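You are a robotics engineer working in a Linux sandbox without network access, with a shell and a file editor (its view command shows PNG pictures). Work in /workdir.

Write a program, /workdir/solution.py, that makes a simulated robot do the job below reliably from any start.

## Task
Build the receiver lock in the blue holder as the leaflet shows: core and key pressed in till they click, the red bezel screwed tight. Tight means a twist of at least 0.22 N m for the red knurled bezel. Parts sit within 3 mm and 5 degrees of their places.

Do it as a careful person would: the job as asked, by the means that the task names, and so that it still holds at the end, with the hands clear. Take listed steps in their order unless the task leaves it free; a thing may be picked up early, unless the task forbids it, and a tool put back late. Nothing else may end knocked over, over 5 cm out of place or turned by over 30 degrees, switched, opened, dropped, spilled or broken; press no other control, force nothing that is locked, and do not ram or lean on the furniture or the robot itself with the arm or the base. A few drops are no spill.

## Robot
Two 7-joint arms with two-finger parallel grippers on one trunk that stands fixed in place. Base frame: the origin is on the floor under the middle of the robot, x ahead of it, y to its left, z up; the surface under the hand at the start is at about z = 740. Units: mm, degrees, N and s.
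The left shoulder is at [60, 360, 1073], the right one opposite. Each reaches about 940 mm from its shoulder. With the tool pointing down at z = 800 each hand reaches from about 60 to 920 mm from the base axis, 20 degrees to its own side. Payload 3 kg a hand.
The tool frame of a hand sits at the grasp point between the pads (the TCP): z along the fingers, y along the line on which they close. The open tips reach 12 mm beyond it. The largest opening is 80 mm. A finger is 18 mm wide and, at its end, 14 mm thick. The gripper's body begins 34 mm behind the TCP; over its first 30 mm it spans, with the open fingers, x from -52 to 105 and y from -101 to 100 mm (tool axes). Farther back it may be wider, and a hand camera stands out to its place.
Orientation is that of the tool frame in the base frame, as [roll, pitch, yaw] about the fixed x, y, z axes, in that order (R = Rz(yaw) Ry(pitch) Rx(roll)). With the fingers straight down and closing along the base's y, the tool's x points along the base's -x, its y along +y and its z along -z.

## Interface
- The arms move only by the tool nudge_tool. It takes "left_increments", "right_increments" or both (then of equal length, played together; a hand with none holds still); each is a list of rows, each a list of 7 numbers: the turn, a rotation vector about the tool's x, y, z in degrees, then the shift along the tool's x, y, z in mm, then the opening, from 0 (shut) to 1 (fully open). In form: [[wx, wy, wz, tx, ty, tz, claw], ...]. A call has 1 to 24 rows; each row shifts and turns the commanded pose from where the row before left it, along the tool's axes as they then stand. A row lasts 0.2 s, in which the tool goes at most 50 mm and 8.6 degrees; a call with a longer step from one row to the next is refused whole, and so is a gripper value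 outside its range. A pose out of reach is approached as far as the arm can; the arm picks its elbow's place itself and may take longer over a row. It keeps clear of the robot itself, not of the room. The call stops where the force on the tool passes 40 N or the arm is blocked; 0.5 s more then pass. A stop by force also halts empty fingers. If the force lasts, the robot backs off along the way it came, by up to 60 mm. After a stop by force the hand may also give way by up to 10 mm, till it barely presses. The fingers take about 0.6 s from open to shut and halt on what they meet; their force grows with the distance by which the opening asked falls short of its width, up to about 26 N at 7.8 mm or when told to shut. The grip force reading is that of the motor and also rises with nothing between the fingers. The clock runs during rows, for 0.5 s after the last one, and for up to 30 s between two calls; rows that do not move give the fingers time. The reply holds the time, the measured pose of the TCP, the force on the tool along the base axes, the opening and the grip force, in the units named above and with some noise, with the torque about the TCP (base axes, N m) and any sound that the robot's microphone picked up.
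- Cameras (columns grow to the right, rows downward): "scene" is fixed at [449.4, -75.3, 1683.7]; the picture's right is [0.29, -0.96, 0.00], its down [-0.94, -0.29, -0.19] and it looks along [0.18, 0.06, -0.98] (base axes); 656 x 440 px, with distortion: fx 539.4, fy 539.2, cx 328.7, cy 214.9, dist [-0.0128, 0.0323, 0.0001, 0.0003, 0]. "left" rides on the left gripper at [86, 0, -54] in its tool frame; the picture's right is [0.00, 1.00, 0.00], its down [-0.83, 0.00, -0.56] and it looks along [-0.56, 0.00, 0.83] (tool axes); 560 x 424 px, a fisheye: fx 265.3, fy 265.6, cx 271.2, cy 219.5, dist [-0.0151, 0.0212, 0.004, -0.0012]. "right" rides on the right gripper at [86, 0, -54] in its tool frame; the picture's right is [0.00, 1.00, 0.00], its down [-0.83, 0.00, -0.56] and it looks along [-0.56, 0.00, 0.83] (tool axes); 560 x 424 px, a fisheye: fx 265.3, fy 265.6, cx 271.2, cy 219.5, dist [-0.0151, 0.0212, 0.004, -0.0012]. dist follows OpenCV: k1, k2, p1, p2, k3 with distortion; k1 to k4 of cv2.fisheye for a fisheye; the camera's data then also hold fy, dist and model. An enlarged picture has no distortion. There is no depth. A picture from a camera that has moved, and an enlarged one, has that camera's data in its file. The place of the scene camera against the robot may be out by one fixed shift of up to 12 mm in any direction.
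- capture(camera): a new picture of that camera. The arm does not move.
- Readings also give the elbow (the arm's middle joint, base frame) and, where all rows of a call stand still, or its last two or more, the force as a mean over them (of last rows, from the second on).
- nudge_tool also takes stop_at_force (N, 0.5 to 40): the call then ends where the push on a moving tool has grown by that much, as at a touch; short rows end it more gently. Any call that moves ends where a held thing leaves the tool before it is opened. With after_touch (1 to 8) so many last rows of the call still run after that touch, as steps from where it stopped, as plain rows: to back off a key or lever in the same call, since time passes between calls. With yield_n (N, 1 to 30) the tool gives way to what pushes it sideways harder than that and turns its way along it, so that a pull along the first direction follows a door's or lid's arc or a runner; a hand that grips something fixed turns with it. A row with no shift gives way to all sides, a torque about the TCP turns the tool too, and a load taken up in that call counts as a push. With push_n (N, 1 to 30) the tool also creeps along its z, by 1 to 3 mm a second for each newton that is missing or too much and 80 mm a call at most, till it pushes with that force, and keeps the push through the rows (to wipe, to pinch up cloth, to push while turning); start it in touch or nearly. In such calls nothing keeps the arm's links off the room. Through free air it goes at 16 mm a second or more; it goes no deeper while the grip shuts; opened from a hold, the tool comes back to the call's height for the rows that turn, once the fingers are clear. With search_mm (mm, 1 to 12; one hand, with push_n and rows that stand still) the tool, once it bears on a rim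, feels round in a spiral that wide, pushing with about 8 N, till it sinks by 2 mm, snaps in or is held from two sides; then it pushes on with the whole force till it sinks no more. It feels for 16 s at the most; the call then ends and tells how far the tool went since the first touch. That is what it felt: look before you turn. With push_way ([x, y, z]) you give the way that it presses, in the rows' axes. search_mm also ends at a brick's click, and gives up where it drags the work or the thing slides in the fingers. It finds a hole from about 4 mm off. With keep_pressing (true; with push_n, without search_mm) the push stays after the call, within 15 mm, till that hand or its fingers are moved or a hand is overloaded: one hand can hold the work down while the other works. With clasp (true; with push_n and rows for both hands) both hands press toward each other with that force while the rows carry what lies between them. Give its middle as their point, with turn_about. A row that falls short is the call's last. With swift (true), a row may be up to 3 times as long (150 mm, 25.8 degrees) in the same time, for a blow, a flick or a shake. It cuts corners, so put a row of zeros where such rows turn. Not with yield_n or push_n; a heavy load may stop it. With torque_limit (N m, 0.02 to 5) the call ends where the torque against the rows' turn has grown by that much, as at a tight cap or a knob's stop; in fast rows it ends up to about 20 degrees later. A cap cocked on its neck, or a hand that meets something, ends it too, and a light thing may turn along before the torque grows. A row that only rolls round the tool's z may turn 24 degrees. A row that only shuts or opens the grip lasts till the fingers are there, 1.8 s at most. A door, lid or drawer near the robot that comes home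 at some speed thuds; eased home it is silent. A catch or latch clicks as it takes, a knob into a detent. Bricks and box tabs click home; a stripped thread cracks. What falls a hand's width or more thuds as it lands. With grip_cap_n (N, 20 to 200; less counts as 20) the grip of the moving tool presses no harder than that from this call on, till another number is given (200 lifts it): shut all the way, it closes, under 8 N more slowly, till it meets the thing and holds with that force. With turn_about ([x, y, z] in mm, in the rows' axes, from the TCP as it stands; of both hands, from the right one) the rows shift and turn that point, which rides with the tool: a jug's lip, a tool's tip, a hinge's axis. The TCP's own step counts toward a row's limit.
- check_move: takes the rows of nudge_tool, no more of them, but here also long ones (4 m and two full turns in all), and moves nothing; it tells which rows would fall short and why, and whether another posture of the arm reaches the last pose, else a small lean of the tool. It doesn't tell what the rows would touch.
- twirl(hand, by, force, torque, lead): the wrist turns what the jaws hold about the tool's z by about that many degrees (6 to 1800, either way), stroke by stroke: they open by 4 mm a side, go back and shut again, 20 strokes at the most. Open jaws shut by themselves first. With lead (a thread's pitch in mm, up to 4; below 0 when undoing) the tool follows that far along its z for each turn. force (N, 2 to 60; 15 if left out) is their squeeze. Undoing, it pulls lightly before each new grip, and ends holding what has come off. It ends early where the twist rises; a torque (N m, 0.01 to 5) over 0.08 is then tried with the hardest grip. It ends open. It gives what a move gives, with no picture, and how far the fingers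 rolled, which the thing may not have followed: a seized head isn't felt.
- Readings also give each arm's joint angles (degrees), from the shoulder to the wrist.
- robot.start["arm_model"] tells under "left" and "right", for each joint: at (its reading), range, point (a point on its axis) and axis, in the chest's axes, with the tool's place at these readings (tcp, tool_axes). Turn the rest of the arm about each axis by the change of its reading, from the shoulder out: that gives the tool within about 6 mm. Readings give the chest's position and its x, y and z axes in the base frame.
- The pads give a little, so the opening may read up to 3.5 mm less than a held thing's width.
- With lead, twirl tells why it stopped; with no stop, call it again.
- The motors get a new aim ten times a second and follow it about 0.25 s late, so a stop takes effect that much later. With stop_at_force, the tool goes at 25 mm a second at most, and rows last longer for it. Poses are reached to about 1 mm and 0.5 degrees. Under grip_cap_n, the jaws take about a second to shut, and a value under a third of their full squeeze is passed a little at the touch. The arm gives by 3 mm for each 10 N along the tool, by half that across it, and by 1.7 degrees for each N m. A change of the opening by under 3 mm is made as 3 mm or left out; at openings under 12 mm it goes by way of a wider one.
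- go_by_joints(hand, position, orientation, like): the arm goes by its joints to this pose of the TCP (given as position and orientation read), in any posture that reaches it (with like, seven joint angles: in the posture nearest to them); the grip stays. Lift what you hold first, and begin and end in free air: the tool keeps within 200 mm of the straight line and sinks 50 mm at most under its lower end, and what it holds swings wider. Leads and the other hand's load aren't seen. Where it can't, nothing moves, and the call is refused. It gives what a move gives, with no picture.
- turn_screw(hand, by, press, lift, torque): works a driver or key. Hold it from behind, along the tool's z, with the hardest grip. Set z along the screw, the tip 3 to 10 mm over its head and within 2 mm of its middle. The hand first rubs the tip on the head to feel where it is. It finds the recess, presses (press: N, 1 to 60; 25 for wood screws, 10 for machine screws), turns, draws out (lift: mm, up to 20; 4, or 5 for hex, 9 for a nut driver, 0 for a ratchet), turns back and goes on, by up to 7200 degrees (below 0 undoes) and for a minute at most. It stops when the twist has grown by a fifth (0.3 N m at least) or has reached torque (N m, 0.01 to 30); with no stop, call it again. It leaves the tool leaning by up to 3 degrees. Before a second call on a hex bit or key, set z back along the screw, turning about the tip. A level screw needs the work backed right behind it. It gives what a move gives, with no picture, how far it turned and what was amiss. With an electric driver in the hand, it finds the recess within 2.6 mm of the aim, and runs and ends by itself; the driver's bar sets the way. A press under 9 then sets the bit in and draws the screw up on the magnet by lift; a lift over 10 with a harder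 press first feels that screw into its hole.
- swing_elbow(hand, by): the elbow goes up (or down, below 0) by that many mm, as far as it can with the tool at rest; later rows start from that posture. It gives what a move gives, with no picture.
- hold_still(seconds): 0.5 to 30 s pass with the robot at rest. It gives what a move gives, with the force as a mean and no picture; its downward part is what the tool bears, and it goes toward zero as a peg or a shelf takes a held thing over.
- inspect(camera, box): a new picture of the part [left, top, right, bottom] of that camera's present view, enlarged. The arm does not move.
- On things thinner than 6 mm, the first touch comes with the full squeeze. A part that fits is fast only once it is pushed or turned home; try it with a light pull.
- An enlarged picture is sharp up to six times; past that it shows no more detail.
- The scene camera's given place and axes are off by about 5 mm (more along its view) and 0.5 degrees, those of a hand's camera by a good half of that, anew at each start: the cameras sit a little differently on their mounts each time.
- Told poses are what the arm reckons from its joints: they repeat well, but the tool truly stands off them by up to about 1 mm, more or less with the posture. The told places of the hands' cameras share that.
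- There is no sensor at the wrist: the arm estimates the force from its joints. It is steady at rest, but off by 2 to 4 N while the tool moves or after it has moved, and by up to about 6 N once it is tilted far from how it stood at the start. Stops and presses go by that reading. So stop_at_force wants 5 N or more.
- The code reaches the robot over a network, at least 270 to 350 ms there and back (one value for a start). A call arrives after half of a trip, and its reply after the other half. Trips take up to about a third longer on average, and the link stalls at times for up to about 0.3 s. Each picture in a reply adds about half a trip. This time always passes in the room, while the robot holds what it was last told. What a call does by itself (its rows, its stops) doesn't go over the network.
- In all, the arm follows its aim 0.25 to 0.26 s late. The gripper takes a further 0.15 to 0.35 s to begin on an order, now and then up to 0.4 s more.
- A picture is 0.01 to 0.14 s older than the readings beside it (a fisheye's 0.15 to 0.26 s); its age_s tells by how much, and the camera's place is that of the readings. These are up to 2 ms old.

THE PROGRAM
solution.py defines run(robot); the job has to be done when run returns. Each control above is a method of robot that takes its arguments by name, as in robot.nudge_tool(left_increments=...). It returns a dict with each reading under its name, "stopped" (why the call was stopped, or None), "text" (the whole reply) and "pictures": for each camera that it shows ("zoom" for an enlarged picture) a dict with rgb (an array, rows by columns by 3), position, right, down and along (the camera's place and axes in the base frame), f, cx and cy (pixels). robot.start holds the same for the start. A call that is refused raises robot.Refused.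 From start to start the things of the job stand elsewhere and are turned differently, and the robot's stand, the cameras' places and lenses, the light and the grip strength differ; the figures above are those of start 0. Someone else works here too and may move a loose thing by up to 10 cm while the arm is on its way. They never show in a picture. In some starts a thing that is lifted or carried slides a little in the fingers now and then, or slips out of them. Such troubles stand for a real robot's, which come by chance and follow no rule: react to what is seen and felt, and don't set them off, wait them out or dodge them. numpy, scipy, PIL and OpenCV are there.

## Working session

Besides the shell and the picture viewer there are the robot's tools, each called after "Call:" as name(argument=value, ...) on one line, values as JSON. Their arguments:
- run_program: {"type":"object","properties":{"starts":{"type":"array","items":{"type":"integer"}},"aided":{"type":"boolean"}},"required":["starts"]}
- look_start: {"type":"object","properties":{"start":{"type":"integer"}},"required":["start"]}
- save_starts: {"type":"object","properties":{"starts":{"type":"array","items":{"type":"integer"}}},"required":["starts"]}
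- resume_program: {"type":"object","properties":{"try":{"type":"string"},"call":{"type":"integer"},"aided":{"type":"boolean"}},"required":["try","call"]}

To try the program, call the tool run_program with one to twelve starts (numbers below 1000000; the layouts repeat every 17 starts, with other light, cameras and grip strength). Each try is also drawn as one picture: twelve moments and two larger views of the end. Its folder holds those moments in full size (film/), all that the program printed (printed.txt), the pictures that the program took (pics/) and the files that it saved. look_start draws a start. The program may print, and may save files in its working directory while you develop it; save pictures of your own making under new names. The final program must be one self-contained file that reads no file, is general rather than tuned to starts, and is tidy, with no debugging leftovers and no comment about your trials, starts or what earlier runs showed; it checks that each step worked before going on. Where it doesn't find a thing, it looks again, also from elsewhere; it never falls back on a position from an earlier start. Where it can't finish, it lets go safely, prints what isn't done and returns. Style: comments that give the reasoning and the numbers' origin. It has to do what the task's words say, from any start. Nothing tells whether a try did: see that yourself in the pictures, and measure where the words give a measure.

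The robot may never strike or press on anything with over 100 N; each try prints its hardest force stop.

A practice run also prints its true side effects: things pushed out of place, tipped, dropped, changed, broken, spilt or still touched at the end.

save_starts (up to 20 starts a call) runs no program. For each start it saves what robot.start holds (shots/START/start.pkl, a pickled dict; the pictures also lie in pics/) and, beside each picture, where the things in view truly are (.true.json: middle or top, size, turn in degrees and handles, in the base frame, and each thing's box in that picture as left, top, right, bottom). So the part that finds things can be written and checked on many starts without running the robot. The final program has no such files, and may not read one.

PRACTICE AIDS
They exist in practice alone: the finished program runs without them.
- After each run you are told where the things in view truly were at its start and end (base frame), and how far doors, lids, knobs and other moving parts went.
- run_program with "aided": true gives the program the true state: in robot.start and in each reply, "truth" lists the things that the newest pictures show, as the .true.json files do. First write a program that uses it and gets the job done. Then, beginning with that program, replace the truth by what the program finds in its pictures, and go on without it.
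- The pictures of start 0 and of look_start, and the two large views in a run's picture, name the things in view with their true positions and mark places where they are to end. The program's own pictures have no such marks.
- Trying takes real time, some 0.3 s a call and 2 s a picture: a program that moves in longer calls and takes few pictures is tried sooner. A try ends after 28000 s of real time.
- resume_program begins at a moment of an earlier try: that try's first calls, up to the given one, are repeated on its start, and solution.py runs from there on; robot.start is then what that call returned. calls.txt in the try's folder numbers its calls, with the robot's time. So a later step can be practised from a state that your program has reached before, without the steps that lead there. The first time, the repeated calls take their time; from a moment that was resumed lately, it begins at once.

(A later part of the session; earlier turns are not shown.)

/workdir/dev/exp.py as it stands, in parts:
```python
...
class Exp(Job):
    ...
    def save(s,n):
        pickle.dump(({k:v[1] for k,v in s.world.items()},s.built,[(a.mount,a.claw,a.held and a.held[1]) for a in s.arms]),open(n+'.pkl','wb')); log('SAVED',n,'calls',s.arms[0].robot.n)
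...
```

View /tmp/ends048_0.png

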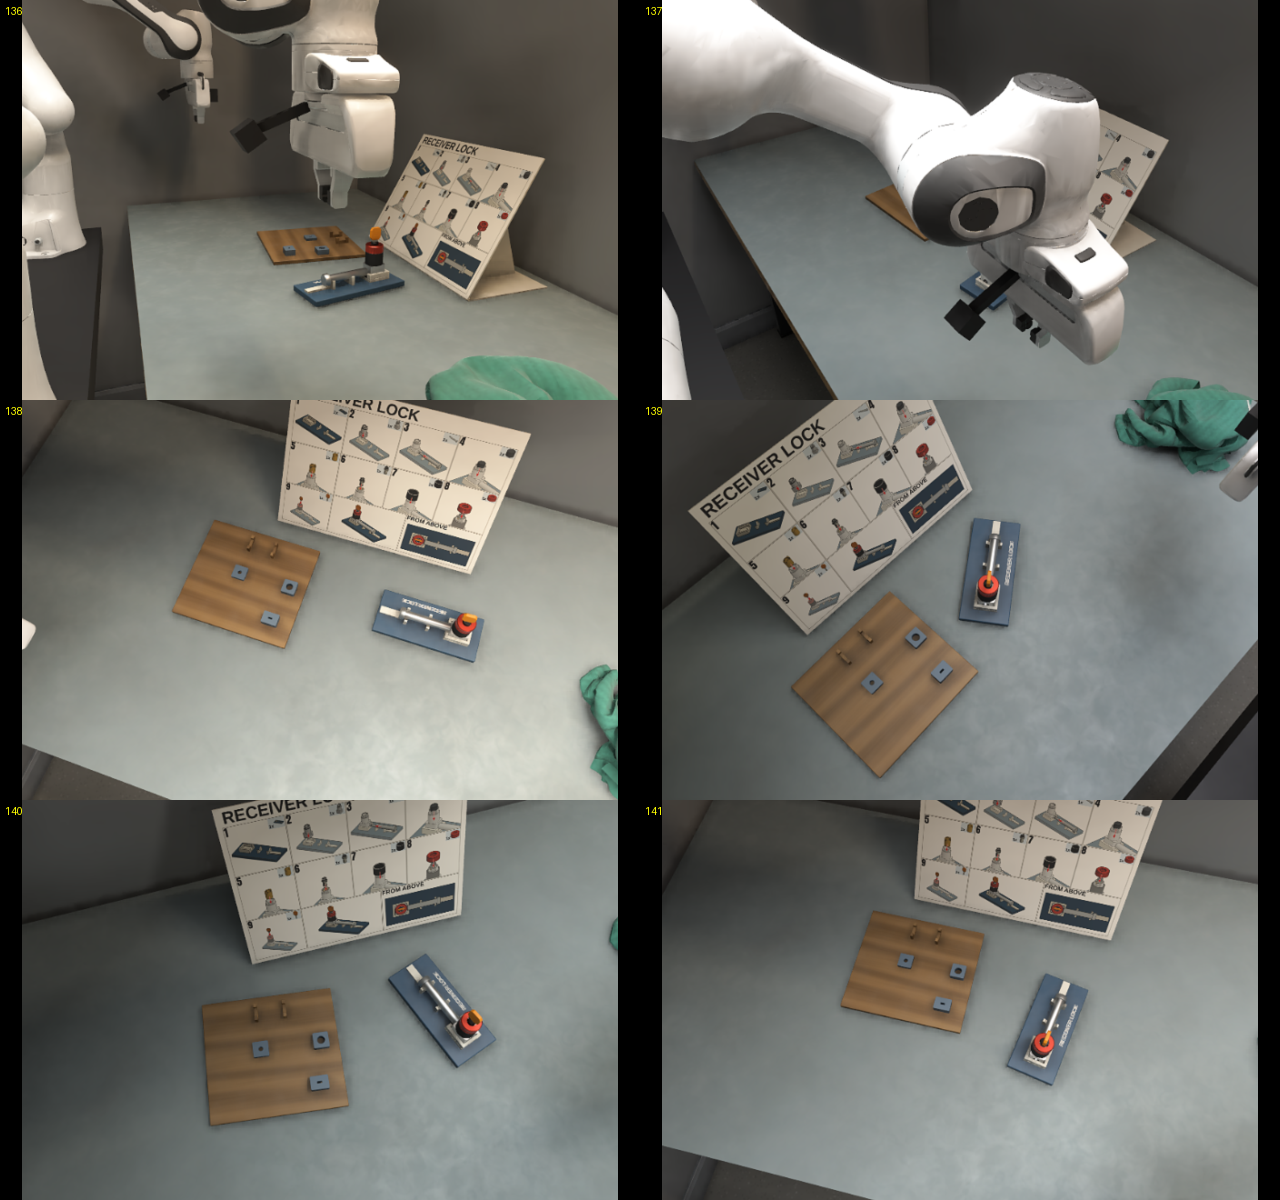

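View /tmp/ends048_1.png

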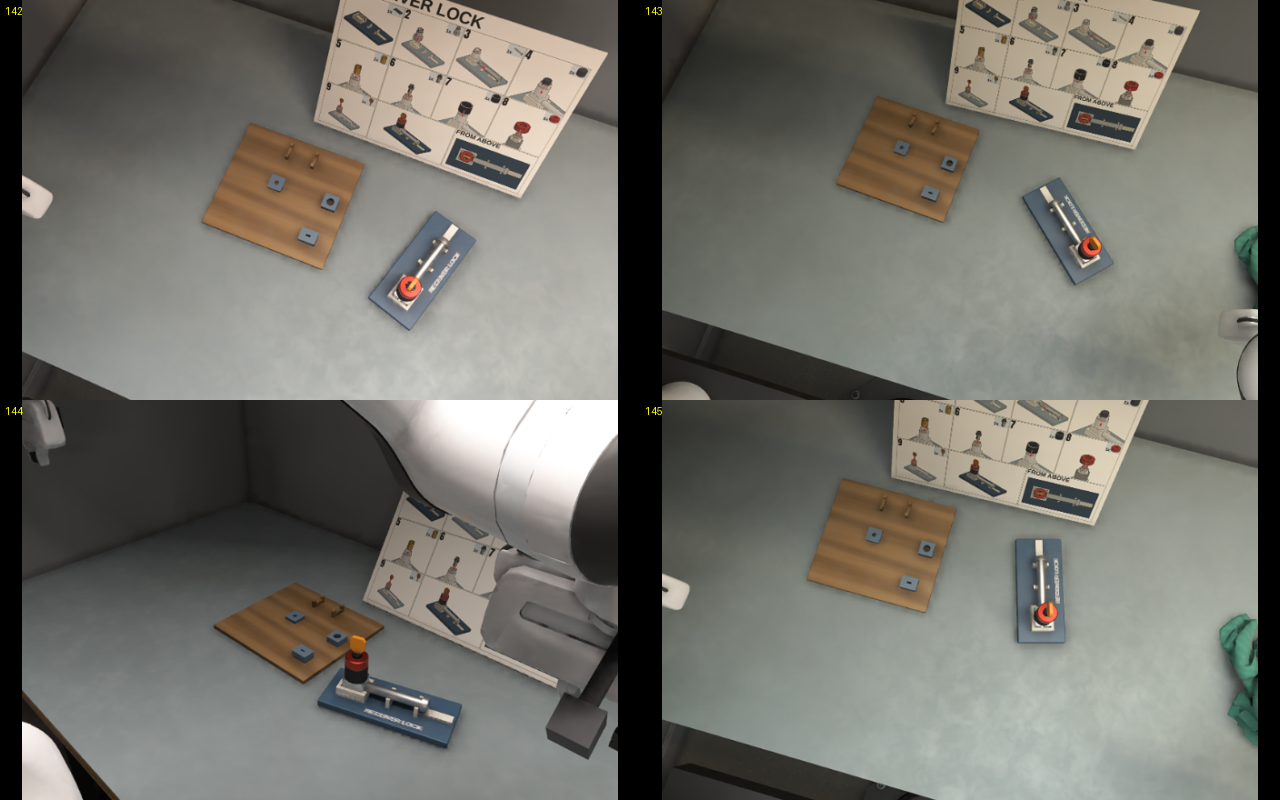

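View /workdir/runs/048_start137/film.png

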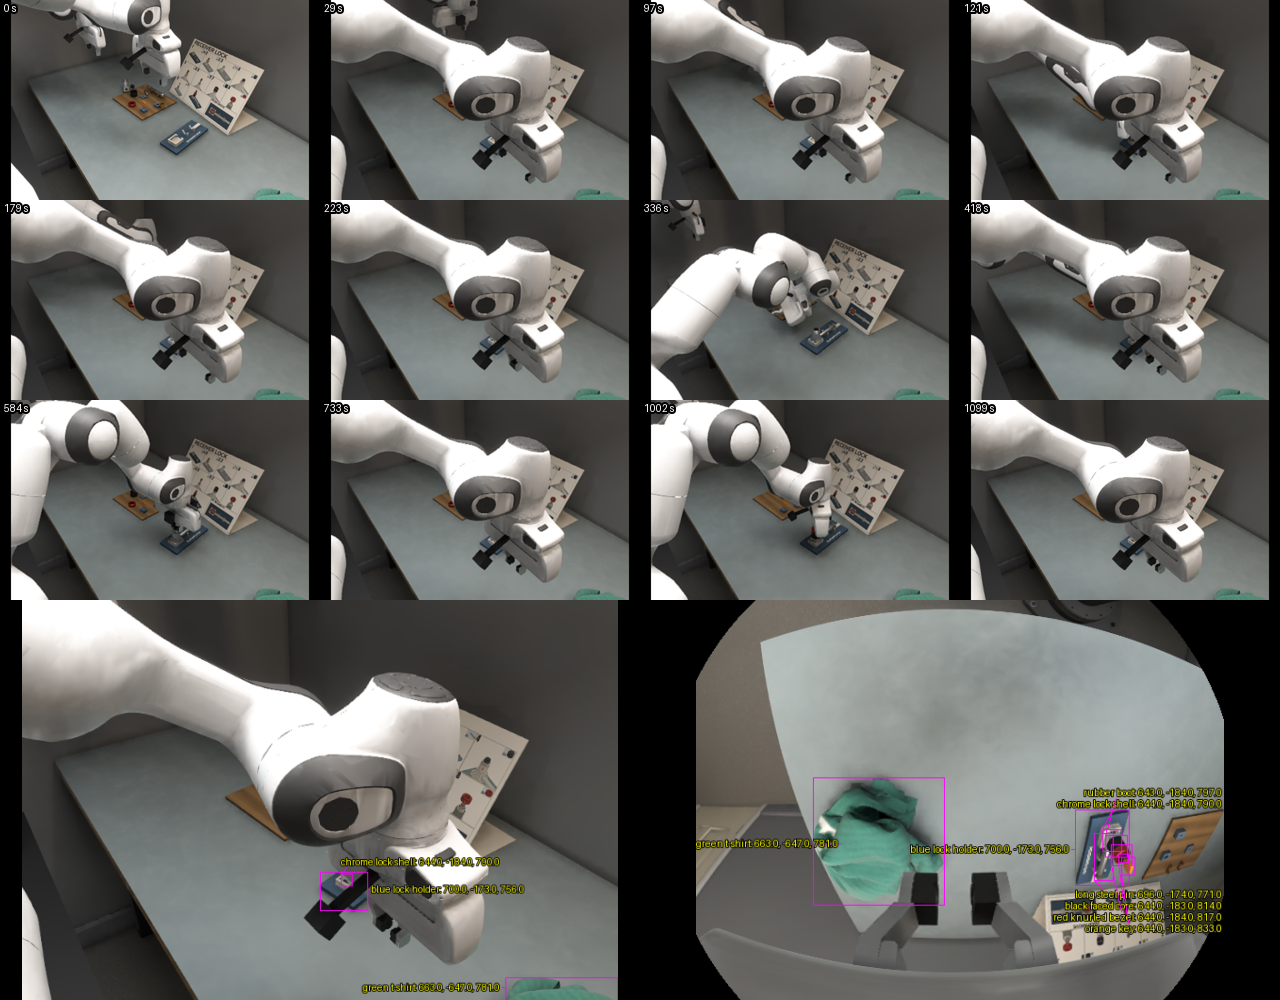

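Call:
run_program(starts=[146,147,148,149,150,151,152,153,154,155], aided=false)

```text
start 146: the program ran to its end; ended at 1137 s after 464 calls; force stops 0; side effects: none; picture: runs/049_start146/film.png
truly, at the start (base frame, mm): blue lock holder middle [732.0, -124.0, 756.0], turned -50.0 degrees; chrome lock shell middle [851.0, 274.0, 779.0], turned -158.0 degrees; long steel pin middle [843.0, 162.0, 765.0], turned 1.0 degrees; dark plunger middle [733.0, 131.0, 759.0], turned 160.0 degrees; brass barrel middle [732.0, 66.0, 762.0], turned 85.0 degrees; rubber boot middle [709.0, 250.0, 762.0], turned 39.0 degrees; black faced core middle [662.0, 177.0, 758.0], turned 9.0 degrees; red knurled bezel middle [822.0, 42.0, 756.0], turned -171.0 degrees; orange key middle [701.0, 80.0, 775.0], turned -90.0 degrees; receiver parts board middle [765.0, 155.0, 752.0], turned -90.0 degrees
truly, at the end (base frame, mm): blue lock holder middle [732.0, -124.0, 756.0], turned -50.0 degrees; chrome lock shell middle [695.0, -80.0, 790.0], turned 130.0 degrees; long steel pin middle [729.0, -120.0, 771.0], turned -142.0 degrees; dark plunger middle [695.0, -79.0, 784.0], turned 134.0 degrees; brass barrel middle [696.0, -80.0, 807.0], turned 128.0 degrees; rubber boot middle [695.0, -80.0, 797.0], turned 11.0 degrees; black faced core middle [696.0, -80.0, 814.0], turned 128.0 degrees; red knurled bezel middle [695.0, -80.0, 817.0], turned 168.0 degrees; orange key middle [696.0, -80.0, 832.0], turned -50.0 degrees; green t-shirt middle [713.0, -647.0, 781.0], its own corners (two of the hem, then the upper outer ends) [[844.0, -648.0, 743.0], [697.0, -671.0, 742.0], [809.0, -542.0, 741.0], [798.0, -714.0, 741.0]], the middle of its top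 edge [582.0, -621.0, 748.0], 13% lying open
The lock is built.

start 147: the program ran to its end; ended at 1201 s after 526 calls; force stops 0; side effects: none; picture: runs/049_start147/film.png
truly, at the start (base frame, mm): blue lock holder middle [711.0, -180.0, 756.0], turned 131.0 degrees; chrome lock shell middle [807.0, -33.0, 775.0], turned -65.0 degrees; long steel pin middle [793.0, 112.0, 765.0], turned 3.0 degrees; dark plunger middle [743.0, 162.0, 759.0], turned -153.0 degrees; brass barrel middle [703.0, 224.0, 762.0], turned -177.0 degrees; rubber boot middle [659.0, 217.0, 762.0], turned 82.0 degrees; black faced core middle [717.0, 44.0, 758.0], turned -25.0 degrees; red knurled bezel middle [668.0, 125.0, 756.0], turned 94.0 degrees; orange key middle [651.0, 30.0, 775.0], turned -90.0 degrees; receiver lock leaflet middle [962.0, -43.0, 873.0], turned -88.0 degrees; receiver parts board middle [715.0, 105.0, 752.0], turned -90.0 degrees
truly, at the end (base frame, mm): blue lock holder middle [711.0, -180.0, 756.0], turned 131.0 degrees; chrome lock shell middle [749.0, -223.0, 790.0], turned -48.0 degrees; long steel pin middle [714.0, -183.0, 771.0], turned 41.0 degrees; dark plunger middle [749.0, -223.0, 784.0], turned 179.0 degrees; brass barrel middle [749.0, -223.0, 807.0], turned 130.0 degrees; rubber boot middle [749.0, -223.0, 797.0], turned 27.0 degrees; black faced core middle [749.0, -223.0, 814.0], turned 130.0 degrees; red knurled bezel middle [749.0, -223.0, 817.0], turned 9.0 degrees; orange key middle [749.0, -223.0, 832.0], turned 131.0 degrees; green t-shirt middle [663.0, -697.0, 781.0], its own corners (two of the hem, then the upper outer ends) [[794.0, -698.0, 743.0], [647.0, -721.0, 742.0], [759.0, -592.0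, 741.0], [748.0, -764.0, 741.0]], the middle of its top edge [532.0, -671.0, 748.0], 13% lying open
key: the key has slid
The lock is built.

start 148: the program ran to its end; ended at 1059 s after 456 calls; force stops 0; side effects: none; picture: runs/049_start148/film.png
truly, at the start (base frame, mm): blue lock holder middle [625.0, -143.0, 756.0], turned -36.0 degrees; chrome lock shell middle [568.0, 257.0, 779.0], turned -138.0 degrees; long steel pin middle [743.0, 212.0, 765.0], turned 1.0 degrees; dark plunger middle [707.0, 211.0, 759.0], turned -104.0 degrees; brass barrel middle [694.0, 351.0, 750.0], turned 14.0 degrees; rubber boot middle [603.0, 335.0, 759.0], turned 116.0 degrees; black faced core middle [659.0, 185.0, 758.0], turned -74.0 degrees; red knurled bezel middle [600.0, 200.0, 756.0], turned -90.0 degrees; orange key middle [601.0, 130.0, 775.0], turned -90.0 degrees; receiver parts board middle [665.0, 205.0, 752.0], turned -90.0 degrees
truly, at the end (base frame, mm): blue lock holder middle [625.0, -143.0, 756.0], turned -36.0 degrees; chrome lock shell middle [579.0, -109.0, 790.0], turned 145.0 degrees; long steel pin middle [622.0, -141.0, 771.0], turned 54.0 degrees; dark plunger middle [579.0, -109.0, 784.0], turned -128.0 degrees; brass barrel middle [578.0, -109.0, 807.0], turned -37.0 degrees; rubber boot middle [579.0, -109.0, 797.0], turned 31.0 degrees; black faced core middle [578.0, -109.0, 814.0], turned 143.0 degrees; red knurled bezel middle [579.0, -109.0, 817.0], turned -158.0 degrees; orange key middle [579.0, -110.0, 833.0], turned -36.0 degrees; green t-shirt middle [613.0, -597.0, 781.0], its own corners (two of the hem, then the upper outer ends) [[744.0, -598.0, 743.0], [597.0, -621.0, 742.0], [710.0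, -492.0, 741.0], [698.0, -663.0, 741.0]], the middle of its top edge [483.0, -571.0, 748.0], 13% lying open
The lock is built.

start 149: the program ran to its end; ended at 1204 s after 519 calls; force stops 0; side effects: none; picture: runs/049_start149/film.png
truly, at the start (base frame, mm): blue lock holder middle [662.0, -141.0, 756.0], turned -179.0 degrees; chrome lock shell middle [683.0, 220.0, 779.0], turned 106.0 degrees; long steel pin middle [735.0, 165.0, 765.0], turned 7.0 degrees; dark plunger middle [733.0, 257.0, 759.0], turned 161.0 degrees; brass barrel middle [709.0, 42.0, 762.0], turned -35.0 degrees; rubber boot middle [603.0, 250.0, 762.0], turned 48.0 degrees; black faced core middle [645.0, 52.0, 758.0], turned -165.0 degrees; red knurled bezel middle [586.0, 125.0, 756.0], turned 11.0 degrees; orange key middle [602.0, 70.0, 775.0], turned -85.0 degrees; receiver parts board middle [658.0, 151.0, 752.0], turned -85.0 degrees; receiver lock leaflet middle [914.0, -5.0, 873.0], turned -88.0 degrees
truly, at the end (base frame, mm): blue lock holder middle [662.0, -141.0, 756.0], turned -179.0 degrees; chrome lock shell middle [720.0, -139.0, 790.0], turned 1.0 degrees; long steel pin middle [666.0, -141.0, 771.0], turned 91.0 degrees; rubber boot middle [720.0, -139.0, 797.0], turned -14.0 degrees; black faced core middle [720.0, -139.0, 814.0], turned 179.0 degrees; red knurled bezel middle [720.0, -139.0, 817.0], turned -68.0 degrees; orange key middle [721.0, -139.0, 833.0], turned -178.0 degrees; green t-shirt middle [613.0, -647.0, 781.0], its own corners (two of the hem, then the upper outer ends) [[744.0, -648.0, 743.0], [597.0, -671.0, 742.0], [709.0, -542.0, 741.0], [698.0, -714.0, 741.0]], the middle of its top edge [482.0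, -621.0, 748.0], 13% lying open
core: stopped in row 10 (left hand): the held thing left the tool; the commanded pose is now the measured one
The lock is built.

start 150: the program ran to its end; ended at 1244 s after 555 calls; force stops 0; side effects: none; picture: runs/049_start150/film.png
truly, at the start (base frame, mm): blue lock holder middle [781.0, -32.0, 756.0], turned 96.0 degrees; chrome lock shell middle [782.0, 335.0, 779.0], turned -90.0 degrees; long steel pin middle [850.0, 262.0, 765.0], turned 1.0 degrees; dark plunger middle [865.0, 142.0, 759.0], turned 161.0 degrees; brass barrel middle [690.0, 137.0, 762.0], turned -140.0 degrees; rubber boot middle [730.0, 387.0, 758.0], turned 32.0 degrees; black faced core middle [744.0, 161.0, 758.0], turned -63.0 degrees; red knurled bezel middle [686.0, 278.0, 756.0], turned 50.0 degrees; orange key middle [708.0, 180.0, 775.0], turned -90.0 degrees
truly, at the end (base frame, mm): blue lock holder middle [781.0, -32.0, 756.0], turned 96.0 degrees; chrome lock shell middle [787.0, -89.0, 790.0], turned -83.0 degrees; long steel pin middle [781.0, -36.0, 771.0], turned 6.0 degrees; dark plunger middle [787.0, -89.0, 784.0], turned 146.0 degrees; brass barrel middle [788.0, -89.0, 807.0], turned -85.0 degrees; rubber boot middle [788.0, -89.0, 797.0], turned -24.0 degrees; black faced core middle [788.0, -89.0, 814.0], turned 97.0 degrees; red knurled bezel middle [787.0, -89.0, 817.0], turned -72.0 degrees; orange key middle [788.0, -90.0, 833.0], turned -80.0 degrees; green t-shirt middle [713.0, -547.0, 781.0], its own corners (two of the hem, then the upper outer ends) [[844.0, -548.0, 743.0], [697.0, -571.0, 742.0], [810.0, -442.0, 741.0], [798.0, -613.0, 741.0]], the middle of its top edge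 [583.0, -521.0, 748.0], 13% lying open
The lock is built.

start 151: the program ran to its end; ended at 1152 s after 492 calls; force stops 0; side effects: none; picture: runs/049_start151/film.png
truly, at the start (base frame, mm): blue lock holder middle [613.0, -129.0, 756.0], turned 78.0 degrees; chrome lock shell middle [694.0, 110.0, 779.0], turned 79.0 degrees; long steel pin middle [743.0, 162.0, 765.0], turned 3.0 degrees; dark plunger middle [675.0, 220.0, 759.0], turned 31.0 degrees; brass barrel middle [607.0, 290.0, 750.0], turned -3.0 degrees; rubber boot middle [543.0, 212.0, 758.0], turned -1.0 degrees; black faced core middle [646.0, 63.0, 758.0], turned 48.0 degrees; red knurled bezel middle [583.0, 128.0, 756.0], turned -157.0 degrees; orange key middle [601.0, 80.0, 775.0], turned -90.0 degrees; receiver parts board middle [665.0, 155.0, 752.0], turned -90.0 degrees; receiver lock leaflet middle [919.0, -48.0, 873.0], turned -91.0 degrees
truly, at the end (base frame, mm): blue lock holder middle [613.0, -129.0, 756.0], turned 78.0 degrees; chrome lock shell middle [601.0, -185.0, 790.0], turned 79.0 degrees; long steel pin middle [612.0, -133.0, 771.0], turned 166.0 degrees; dark plunger middle [601.0, -186.0, 784.0], turned -2.0 degrees; brass barrel middle [601.0, -185.0, 807.0], turned 77.0 degrees; rubber boot middle [601.0, -186.0, 797.0], turned 23.0 degrees; black faced core middle [601.0, -185.0, 814.0], turned -103.0 degrees; red knurled bezel middle [601.0, -185.0, 817.0], turned 114.0 degrees; orange key middle [601.0, -185.0, 832.0], turned -101.0 degrees; green t-shirt middle [613.0, -647.0, 781.0], its own corners (two of the hem, then the upper outer ends) [[744.0, -648.0, 743.0], [597.0, -671.0, 742.0], [710.0, -542.0, 741.0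], [698.0, -713.0, 741.0]], the middle of its top edge [483.0, -621.0, 748.0], 13% lying open
boot: the boot has slid
boot: the boot has slid
boot: the boot has slid
The lock is built.

start 152: the program ran to its end; ended at 1045 s after 460 calls; force stops 0; side effects: none; picture: runs/049_start152/film.png
truly, at the start (base frame, mm): blue lock holder middle [681.0, -28.0, 756.0], turned -140.0 degrees; chrome lock shell middle [696.0, 371.0, 779.0], turned 89.0 degrees; long steel pin middle [793.0, 270.0, 765.0], turned 5.0 degrees; dark plunger middle [679.0, 143.0, 759.0], turned 98.0 degrees; brass barrel middle [632.0, 405.0, 750.0], turned -174.0 degrees; rubber boot middle [690.0, 230.0, 762.0], turned -46.0 degrees; black faced core middle [651.0, 116.0, 748.0], turned -47.0 degrees; red knurled bezel middle [790.0, 167.0, 756.0], turned -127.0 degrees; orange key middle [657.0, 179.0, 775.0], turned -86.0 degrees; receiver parts board middle [715.0, 258.0, 752.0], turned -86.0 degrees
truly, at the end (base frame, mm): blue lock holder middle [681.0, -28.0, 756.0], turned -140.0 degrees; chrome lock shell middle [725.0, 9.0, 790.0], turned 41.0 degrees; long steel pin middle [684.0, -25.0, 771.0], turned -52.0 degrees; dark plunger middle [725.0, 9.0, 784.0], turned 90.0 degrees; brass barrel middle [725.0, 9.0, 807.0], turned 40.0 degrees; rubber boot middle [725.0, 9.0, 797.0], turned -53.0 degrees; black faced core middle [725.0, 9.0, 814.0], turned -140.0 degrees; red knurled bezel middle [725.0, 9.0, 817.0], turned -170.0 degrees; orange key middle [725.0, 9.0, 833.0], turned -137.0 degrees; green t-shirt middle [663.0, -547.0, 781.0], its own corners (two of the hem, then the upper outer ends) [[794.0, -548.0, 743.0], [647.0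, -571.0, 742.0], [759.0, -442.0, 741.0], [748.0, -614.0, 741.0]], the middle of its top edge [532.0, -521.0, 748.0], 13% lying open
The lock is built.

start 153: the program ran to its end; ended at 1235 s after 533 calls; force stops 0; side effects: none; picture: runs/049_start153/film.png
truly, at the start (base frame, mm): blue lock holder middle [632.0, -125.0, 756.0], turned -170.0 degrees; chrome lock shell middle [692.0, 272.0, 779.0], turned -14.0 degrees; long steel pin middle [725.0, 162.0, 765.0], turned -5.0 degrees; dark plunger middle [780.0, 162.0, 750.0], turned -93.0 degrees; brass barrel middle [635.0, 103.0, 762.0], turned -9.0 degrees; rubber boot middle [603.0, 270.0, 762.0], turned -8.0 degrees; black faced core middle [609.0, 66.0, 758.0], turned -22.0 degrees; red knurled bezel middle [582.0, 163.0, 756.0], turned -95.0 degrees; orange key middle [577.0, 94.0, 775.0], turned -95.0 degrees; receiver parts board middle [647.0, 163.0, 752.0], turned -95.0 degrees
truly, at the end (base frame, mm): blue lock holder middle [632.0, -125.0, 756.0], turned -170.0 degrees; chrome lock shell middle [689.0, -116.0, 790.0], turned 11.0 degrees; long steel pin middle [636.0, -125.0, 771.0], turned -82.0 degrees; dark plunger middle [689.0, -116.0, 784.0], turned 81.0 degrees; brass barrel middle [689.0, -115.0, 807.0], turned 9.0 degrees; rubber boot middle [689.0, -116.0, 797.0], turned -13.0 degrees; black faced core middle [689.0, -115.0, 814.0], turned -171.0 degrees; red knurled bezel middle [689.0, -116.0, 817.0], turned -175.0 degrees; orange key middle [689.0, -115.0, 833.0], turned -170.0 degrees; green t-shirt middle [613.0, -647.0, 781.0], its own corners (two of the hem, then the upper outer ends) [[744.0, -648.0, 743.0], [597.0, -671.0, 742.0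], [709.0, -542.0, 741.0], [698.0, -714.0, 741.0]], the middle of its top edge [482.0, -621.0, 748.0], 13% lying open
plunger: the plunger isn't as it was
plunger: the plunger isn't where it was
boot: the fingers didn't close on the boot
The lock is built.

start 154: the program ran to its end; ended at 1071 s after 447 calls; force stops 0; side effects: none; picture: runs/049_start154/film.png
truly, at the start (base frame, mm): blue lock holder middle [700.0, -173.0, 756.0], turned 11.0 degrees; chrome lock shell middle [687.0, 294.0, 775.0], turned -112.0 degrees; long steel pin middle [789.0, 170.0, 765.0], turned 8.0 degrees; dark plunger middle [731.0, 300.0, 750.0], turned 9.0 degrees; brass barrel middle [743.0, 44.0, 762.0], turned -165.0 degrees; rubber boot middle [689.0, 217.0, 762.0], turned 47.0 degrees; black faced core middle [748.0, 191.0, 758.0], turned -103.0 degrees; red knurled bezel middle [636.0, 145.0, 756.0], turned -177.0 degrees; orange key middle [658.0, 73.0, 775.0], turned -84.0 degrees; receiver parts board middle [713.0, 155.0, 752.0], turned -84.0 degrees
truly, at the end (base frame, mm): blue lock holder middle [700.0, -173.0, 756.0], turned 11.0 degrees; chrome lock shell middle [644.0, -184.0, 790.0], turned -169.0 degrees; long steel pin middle [696.0, -174.0, 771.0], turned -79.0 degrees; dark plunger middle [644.0, -184.0, 784.0], turned 156.0 degrees; brass barrel middle [644.0, -183.0, 807.0], turned -171.0 degrees; rubber boot middle [644.0, -184.0, 797.0], turned -72.0 degrees; black faced core middle [644.0, -183.0, 814.0], turned -170.0 degrees; red knurled bezel middle [644.0, -184.0, 817.0], turned 103.0 degrees; orange key middle [644.0, -183.0, 832.0], turned -167.0 degrees; green t-shirt middle [663.0, -647.0, 781.0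], its own corners (two of the hem, then the upper outer ends) [[794.0, -648.0, 743.0], [647.0, -671.0, 742.0], [760.0, -542.0, 741.0], [748.0, -713.0, 741.0]], the middle of its top edge [533.0, -621.0, 748.0], 13% lying open
The lock is built.

start 155: the program ran to its end; ended at 1433 s after 654 calls; force stops 0; side effects: none; picture: runs/049_start155/film.png
truly, at the start (base frame, mm): blue lock holder middle [740.0, -117.0, 756.0], turned 90.0 degrees; chrome lock shell middle [624.0, 258.0, 779.0], turned 102.0 degrees; long steel pin middle [793.0, 262.0, 765.0], turned 2.0 degrees; dark plunger middle [854.0, 204.0, 750.0], turned 88.0 degrees; brass barrel middle [856.0, 287.0, 750.0], turned 3.0 degrees; rubber boot middle [662.0, 384.0, 759.0], turned 111.0 degrees; black faced core middle [630.0, 128.0, 754.0], turned -73.0 degrees; red knurled bezel middle [776.0, 380.0, 755.0], turned 125.0 degrees; orange key middle [651.0, 180.0, 775.0], turned -90.0 degrees; receiver parts board middle [715.0, 255.0, 752.0], turned -90.0 degrees; green t-shirt middle [663.0, -547.0, 781.0], its own corners (two of the hem, then the upper outer ends) [[794.0, -548.0, 743.0], [647.0, -571.0, 742.0], [760.0, -442.0, 741.0], [748.0, -613.0, 741.0]], the middle of its top edge [533.0, -521.0, 748.0], 13% lying open
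truly, at the end (base frame, mm): blue lock holder middle [740.0, -117.0, 756.0], turned 90.0 degrees; chrome lock shell middle [740.0, -175.0, 790.0], turned 90.0 degrees; long steel pin middle [740.0, -121.0, 771.0], turned 0.0 degrees; dark plunger middle [740.0, -175.0, 784.0], turned 76.0 degrees; brass barrel middle [739.0, -175.0, 807.0], turned -91.0 degrees; rubber boot middle [739.0, -175.0, 797.0], turned -163.0 degrees; black faced core middle [739.0, -175.0, 814.0], turned 92.0 degrees; red knurled bezel middle [740.0, -175.0, 817.0], turned 24.0 degrees; orange key middle [739.0, -174.0, 833.0], turned -88.0 degrees; green t-shirt middle [663.0, -547.0, 781.0], its own corners (two of the hem, then the upper outer ends) [[794.0, -548.0, 743.0], [647.0, -571.0, 742.0], [760.0, -442.0, 741.0], [748.0, -613.0, 741.0]], the middle of its top edge [533.0, -521.0, 748.0], 13% lying open
plunger: the plunger isn't as it was
plunger: the plunger isn't where it was
boot: stopped in row 3 (left hand): the held thing left the tool; the commanded pose is now the measured one
The lock is built.
```

```bash
cd /workdir; cmp solution.py dev/final_048.py && cmp solution.py runs/049_start155/solution.py && echo same; python3 - <<'E'
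from PIL import Image, ImageDraw
import glob
M=Image.new('RGB',(3*520,4*325))
for i,k in enumerate(range(146,156)):
    f=sorted(glob.glob(f'runs/049_start{k}/film/11_*.png'))[0]
    im=Image.open(f).convert('RGB').resize((520,325)); ImageDraw.Draw(im).text((5,5),str(k),fill=(255,255,0))
    M.paste(im,((i%3)*520,(i//3)*325))
M.save('/tmp/ends049.png')
E
for p in "left the tool" "has slid" "didn't close" "isn't where" "no clear way" "The lock is built"; do echo "-- $p"; grep -c "$p" runs/04[89]_start*/printed.txt | grep -v ":0" | sed 's#runs/04._start##; s#/printed.txt##' | tr '\n' ' '; echo; done; grep -nE "#.*\b(start [0-9]|run [0-9]|trial|earlier run|debug)" solution.py | head
```

```text
same
-- left the tool
141:1 143:3 144:2 145:1 149:1 155:1 
-- has slid
143:1 147:1 151:3 
-- didn't close
153:1 
-- isn't where
137:1 141:1 142:1 153:1 155:1 
-- no clear way
142:1 
-- The lock is built
136:1 137:1 138:1 139:1 140:1 141:1 142:1 143:1 144:1 145:1 146:1 147:1 148:1 149:1 150:1 151:1 152:1 153:1 154:1 155:1 
2289:        # The fingertips stay 3 mm over the rail; their sides start 5 mm behind the pin's head.
```

View /tmp/ends049.png

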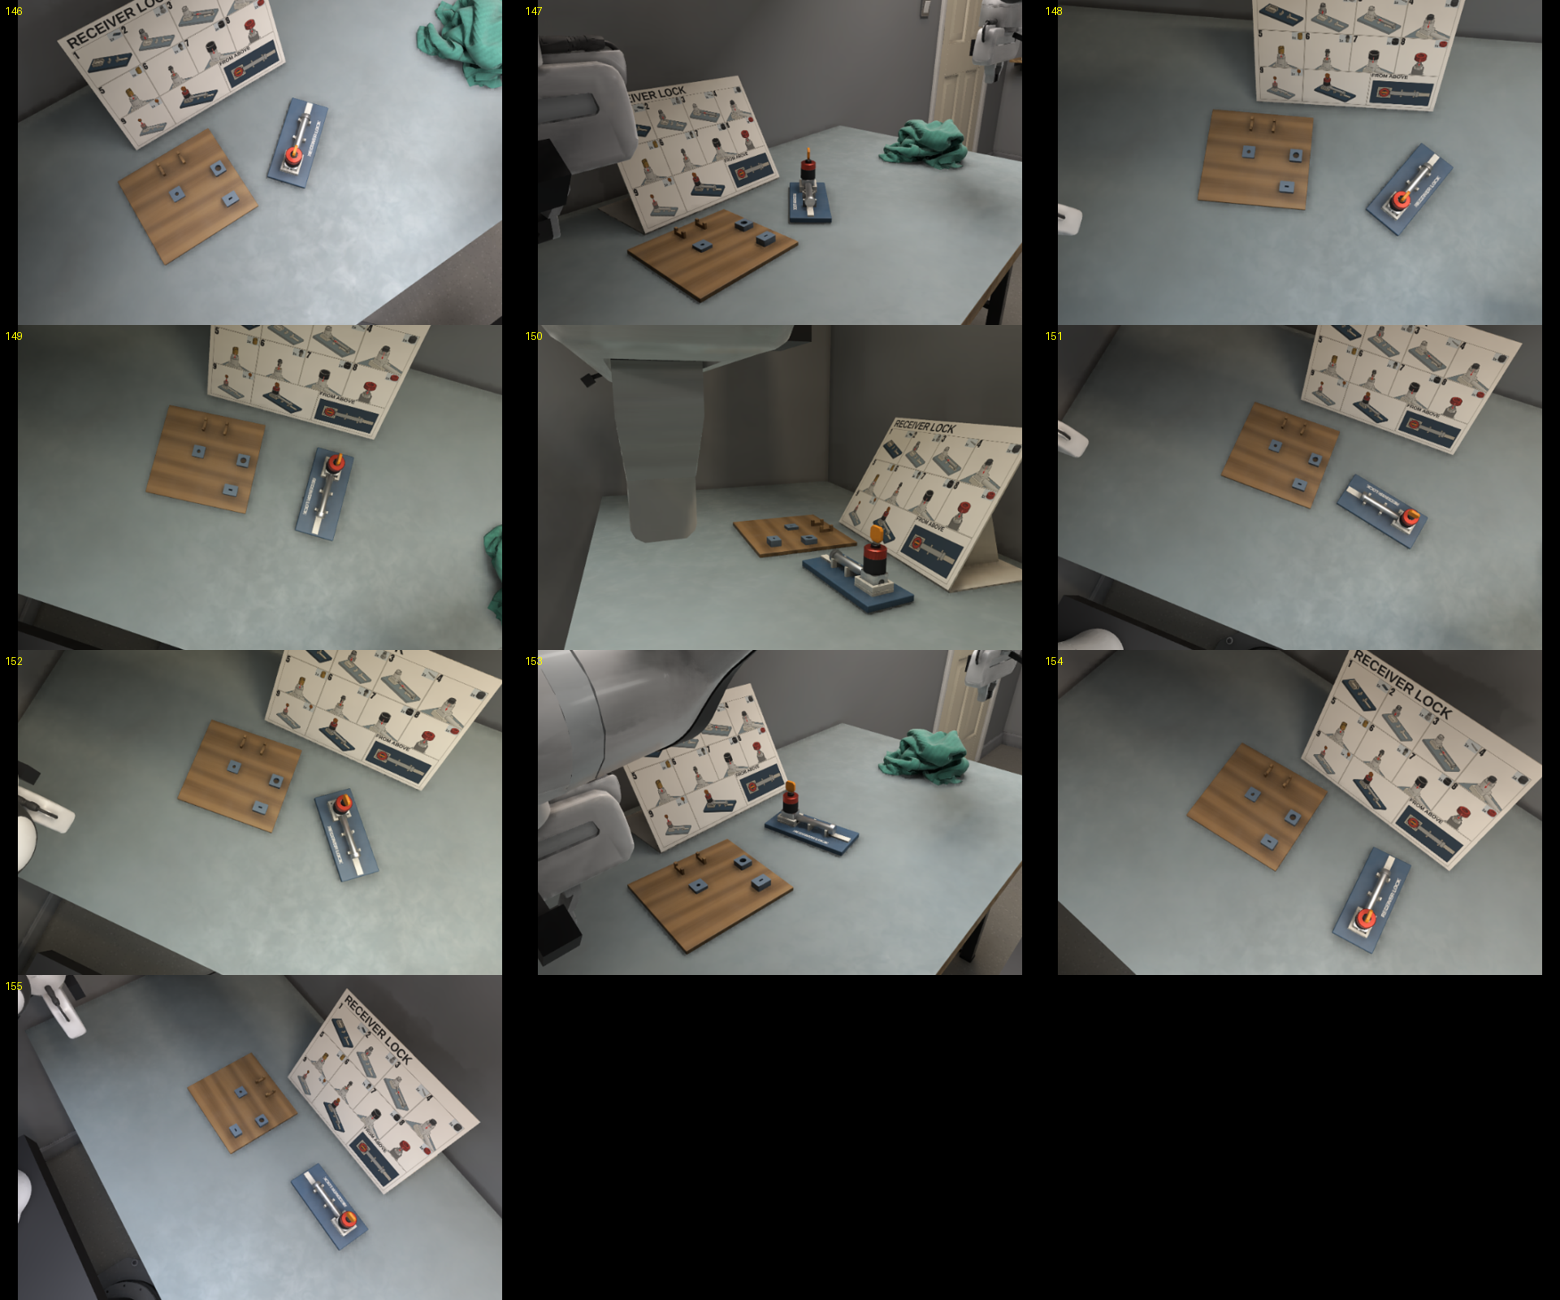

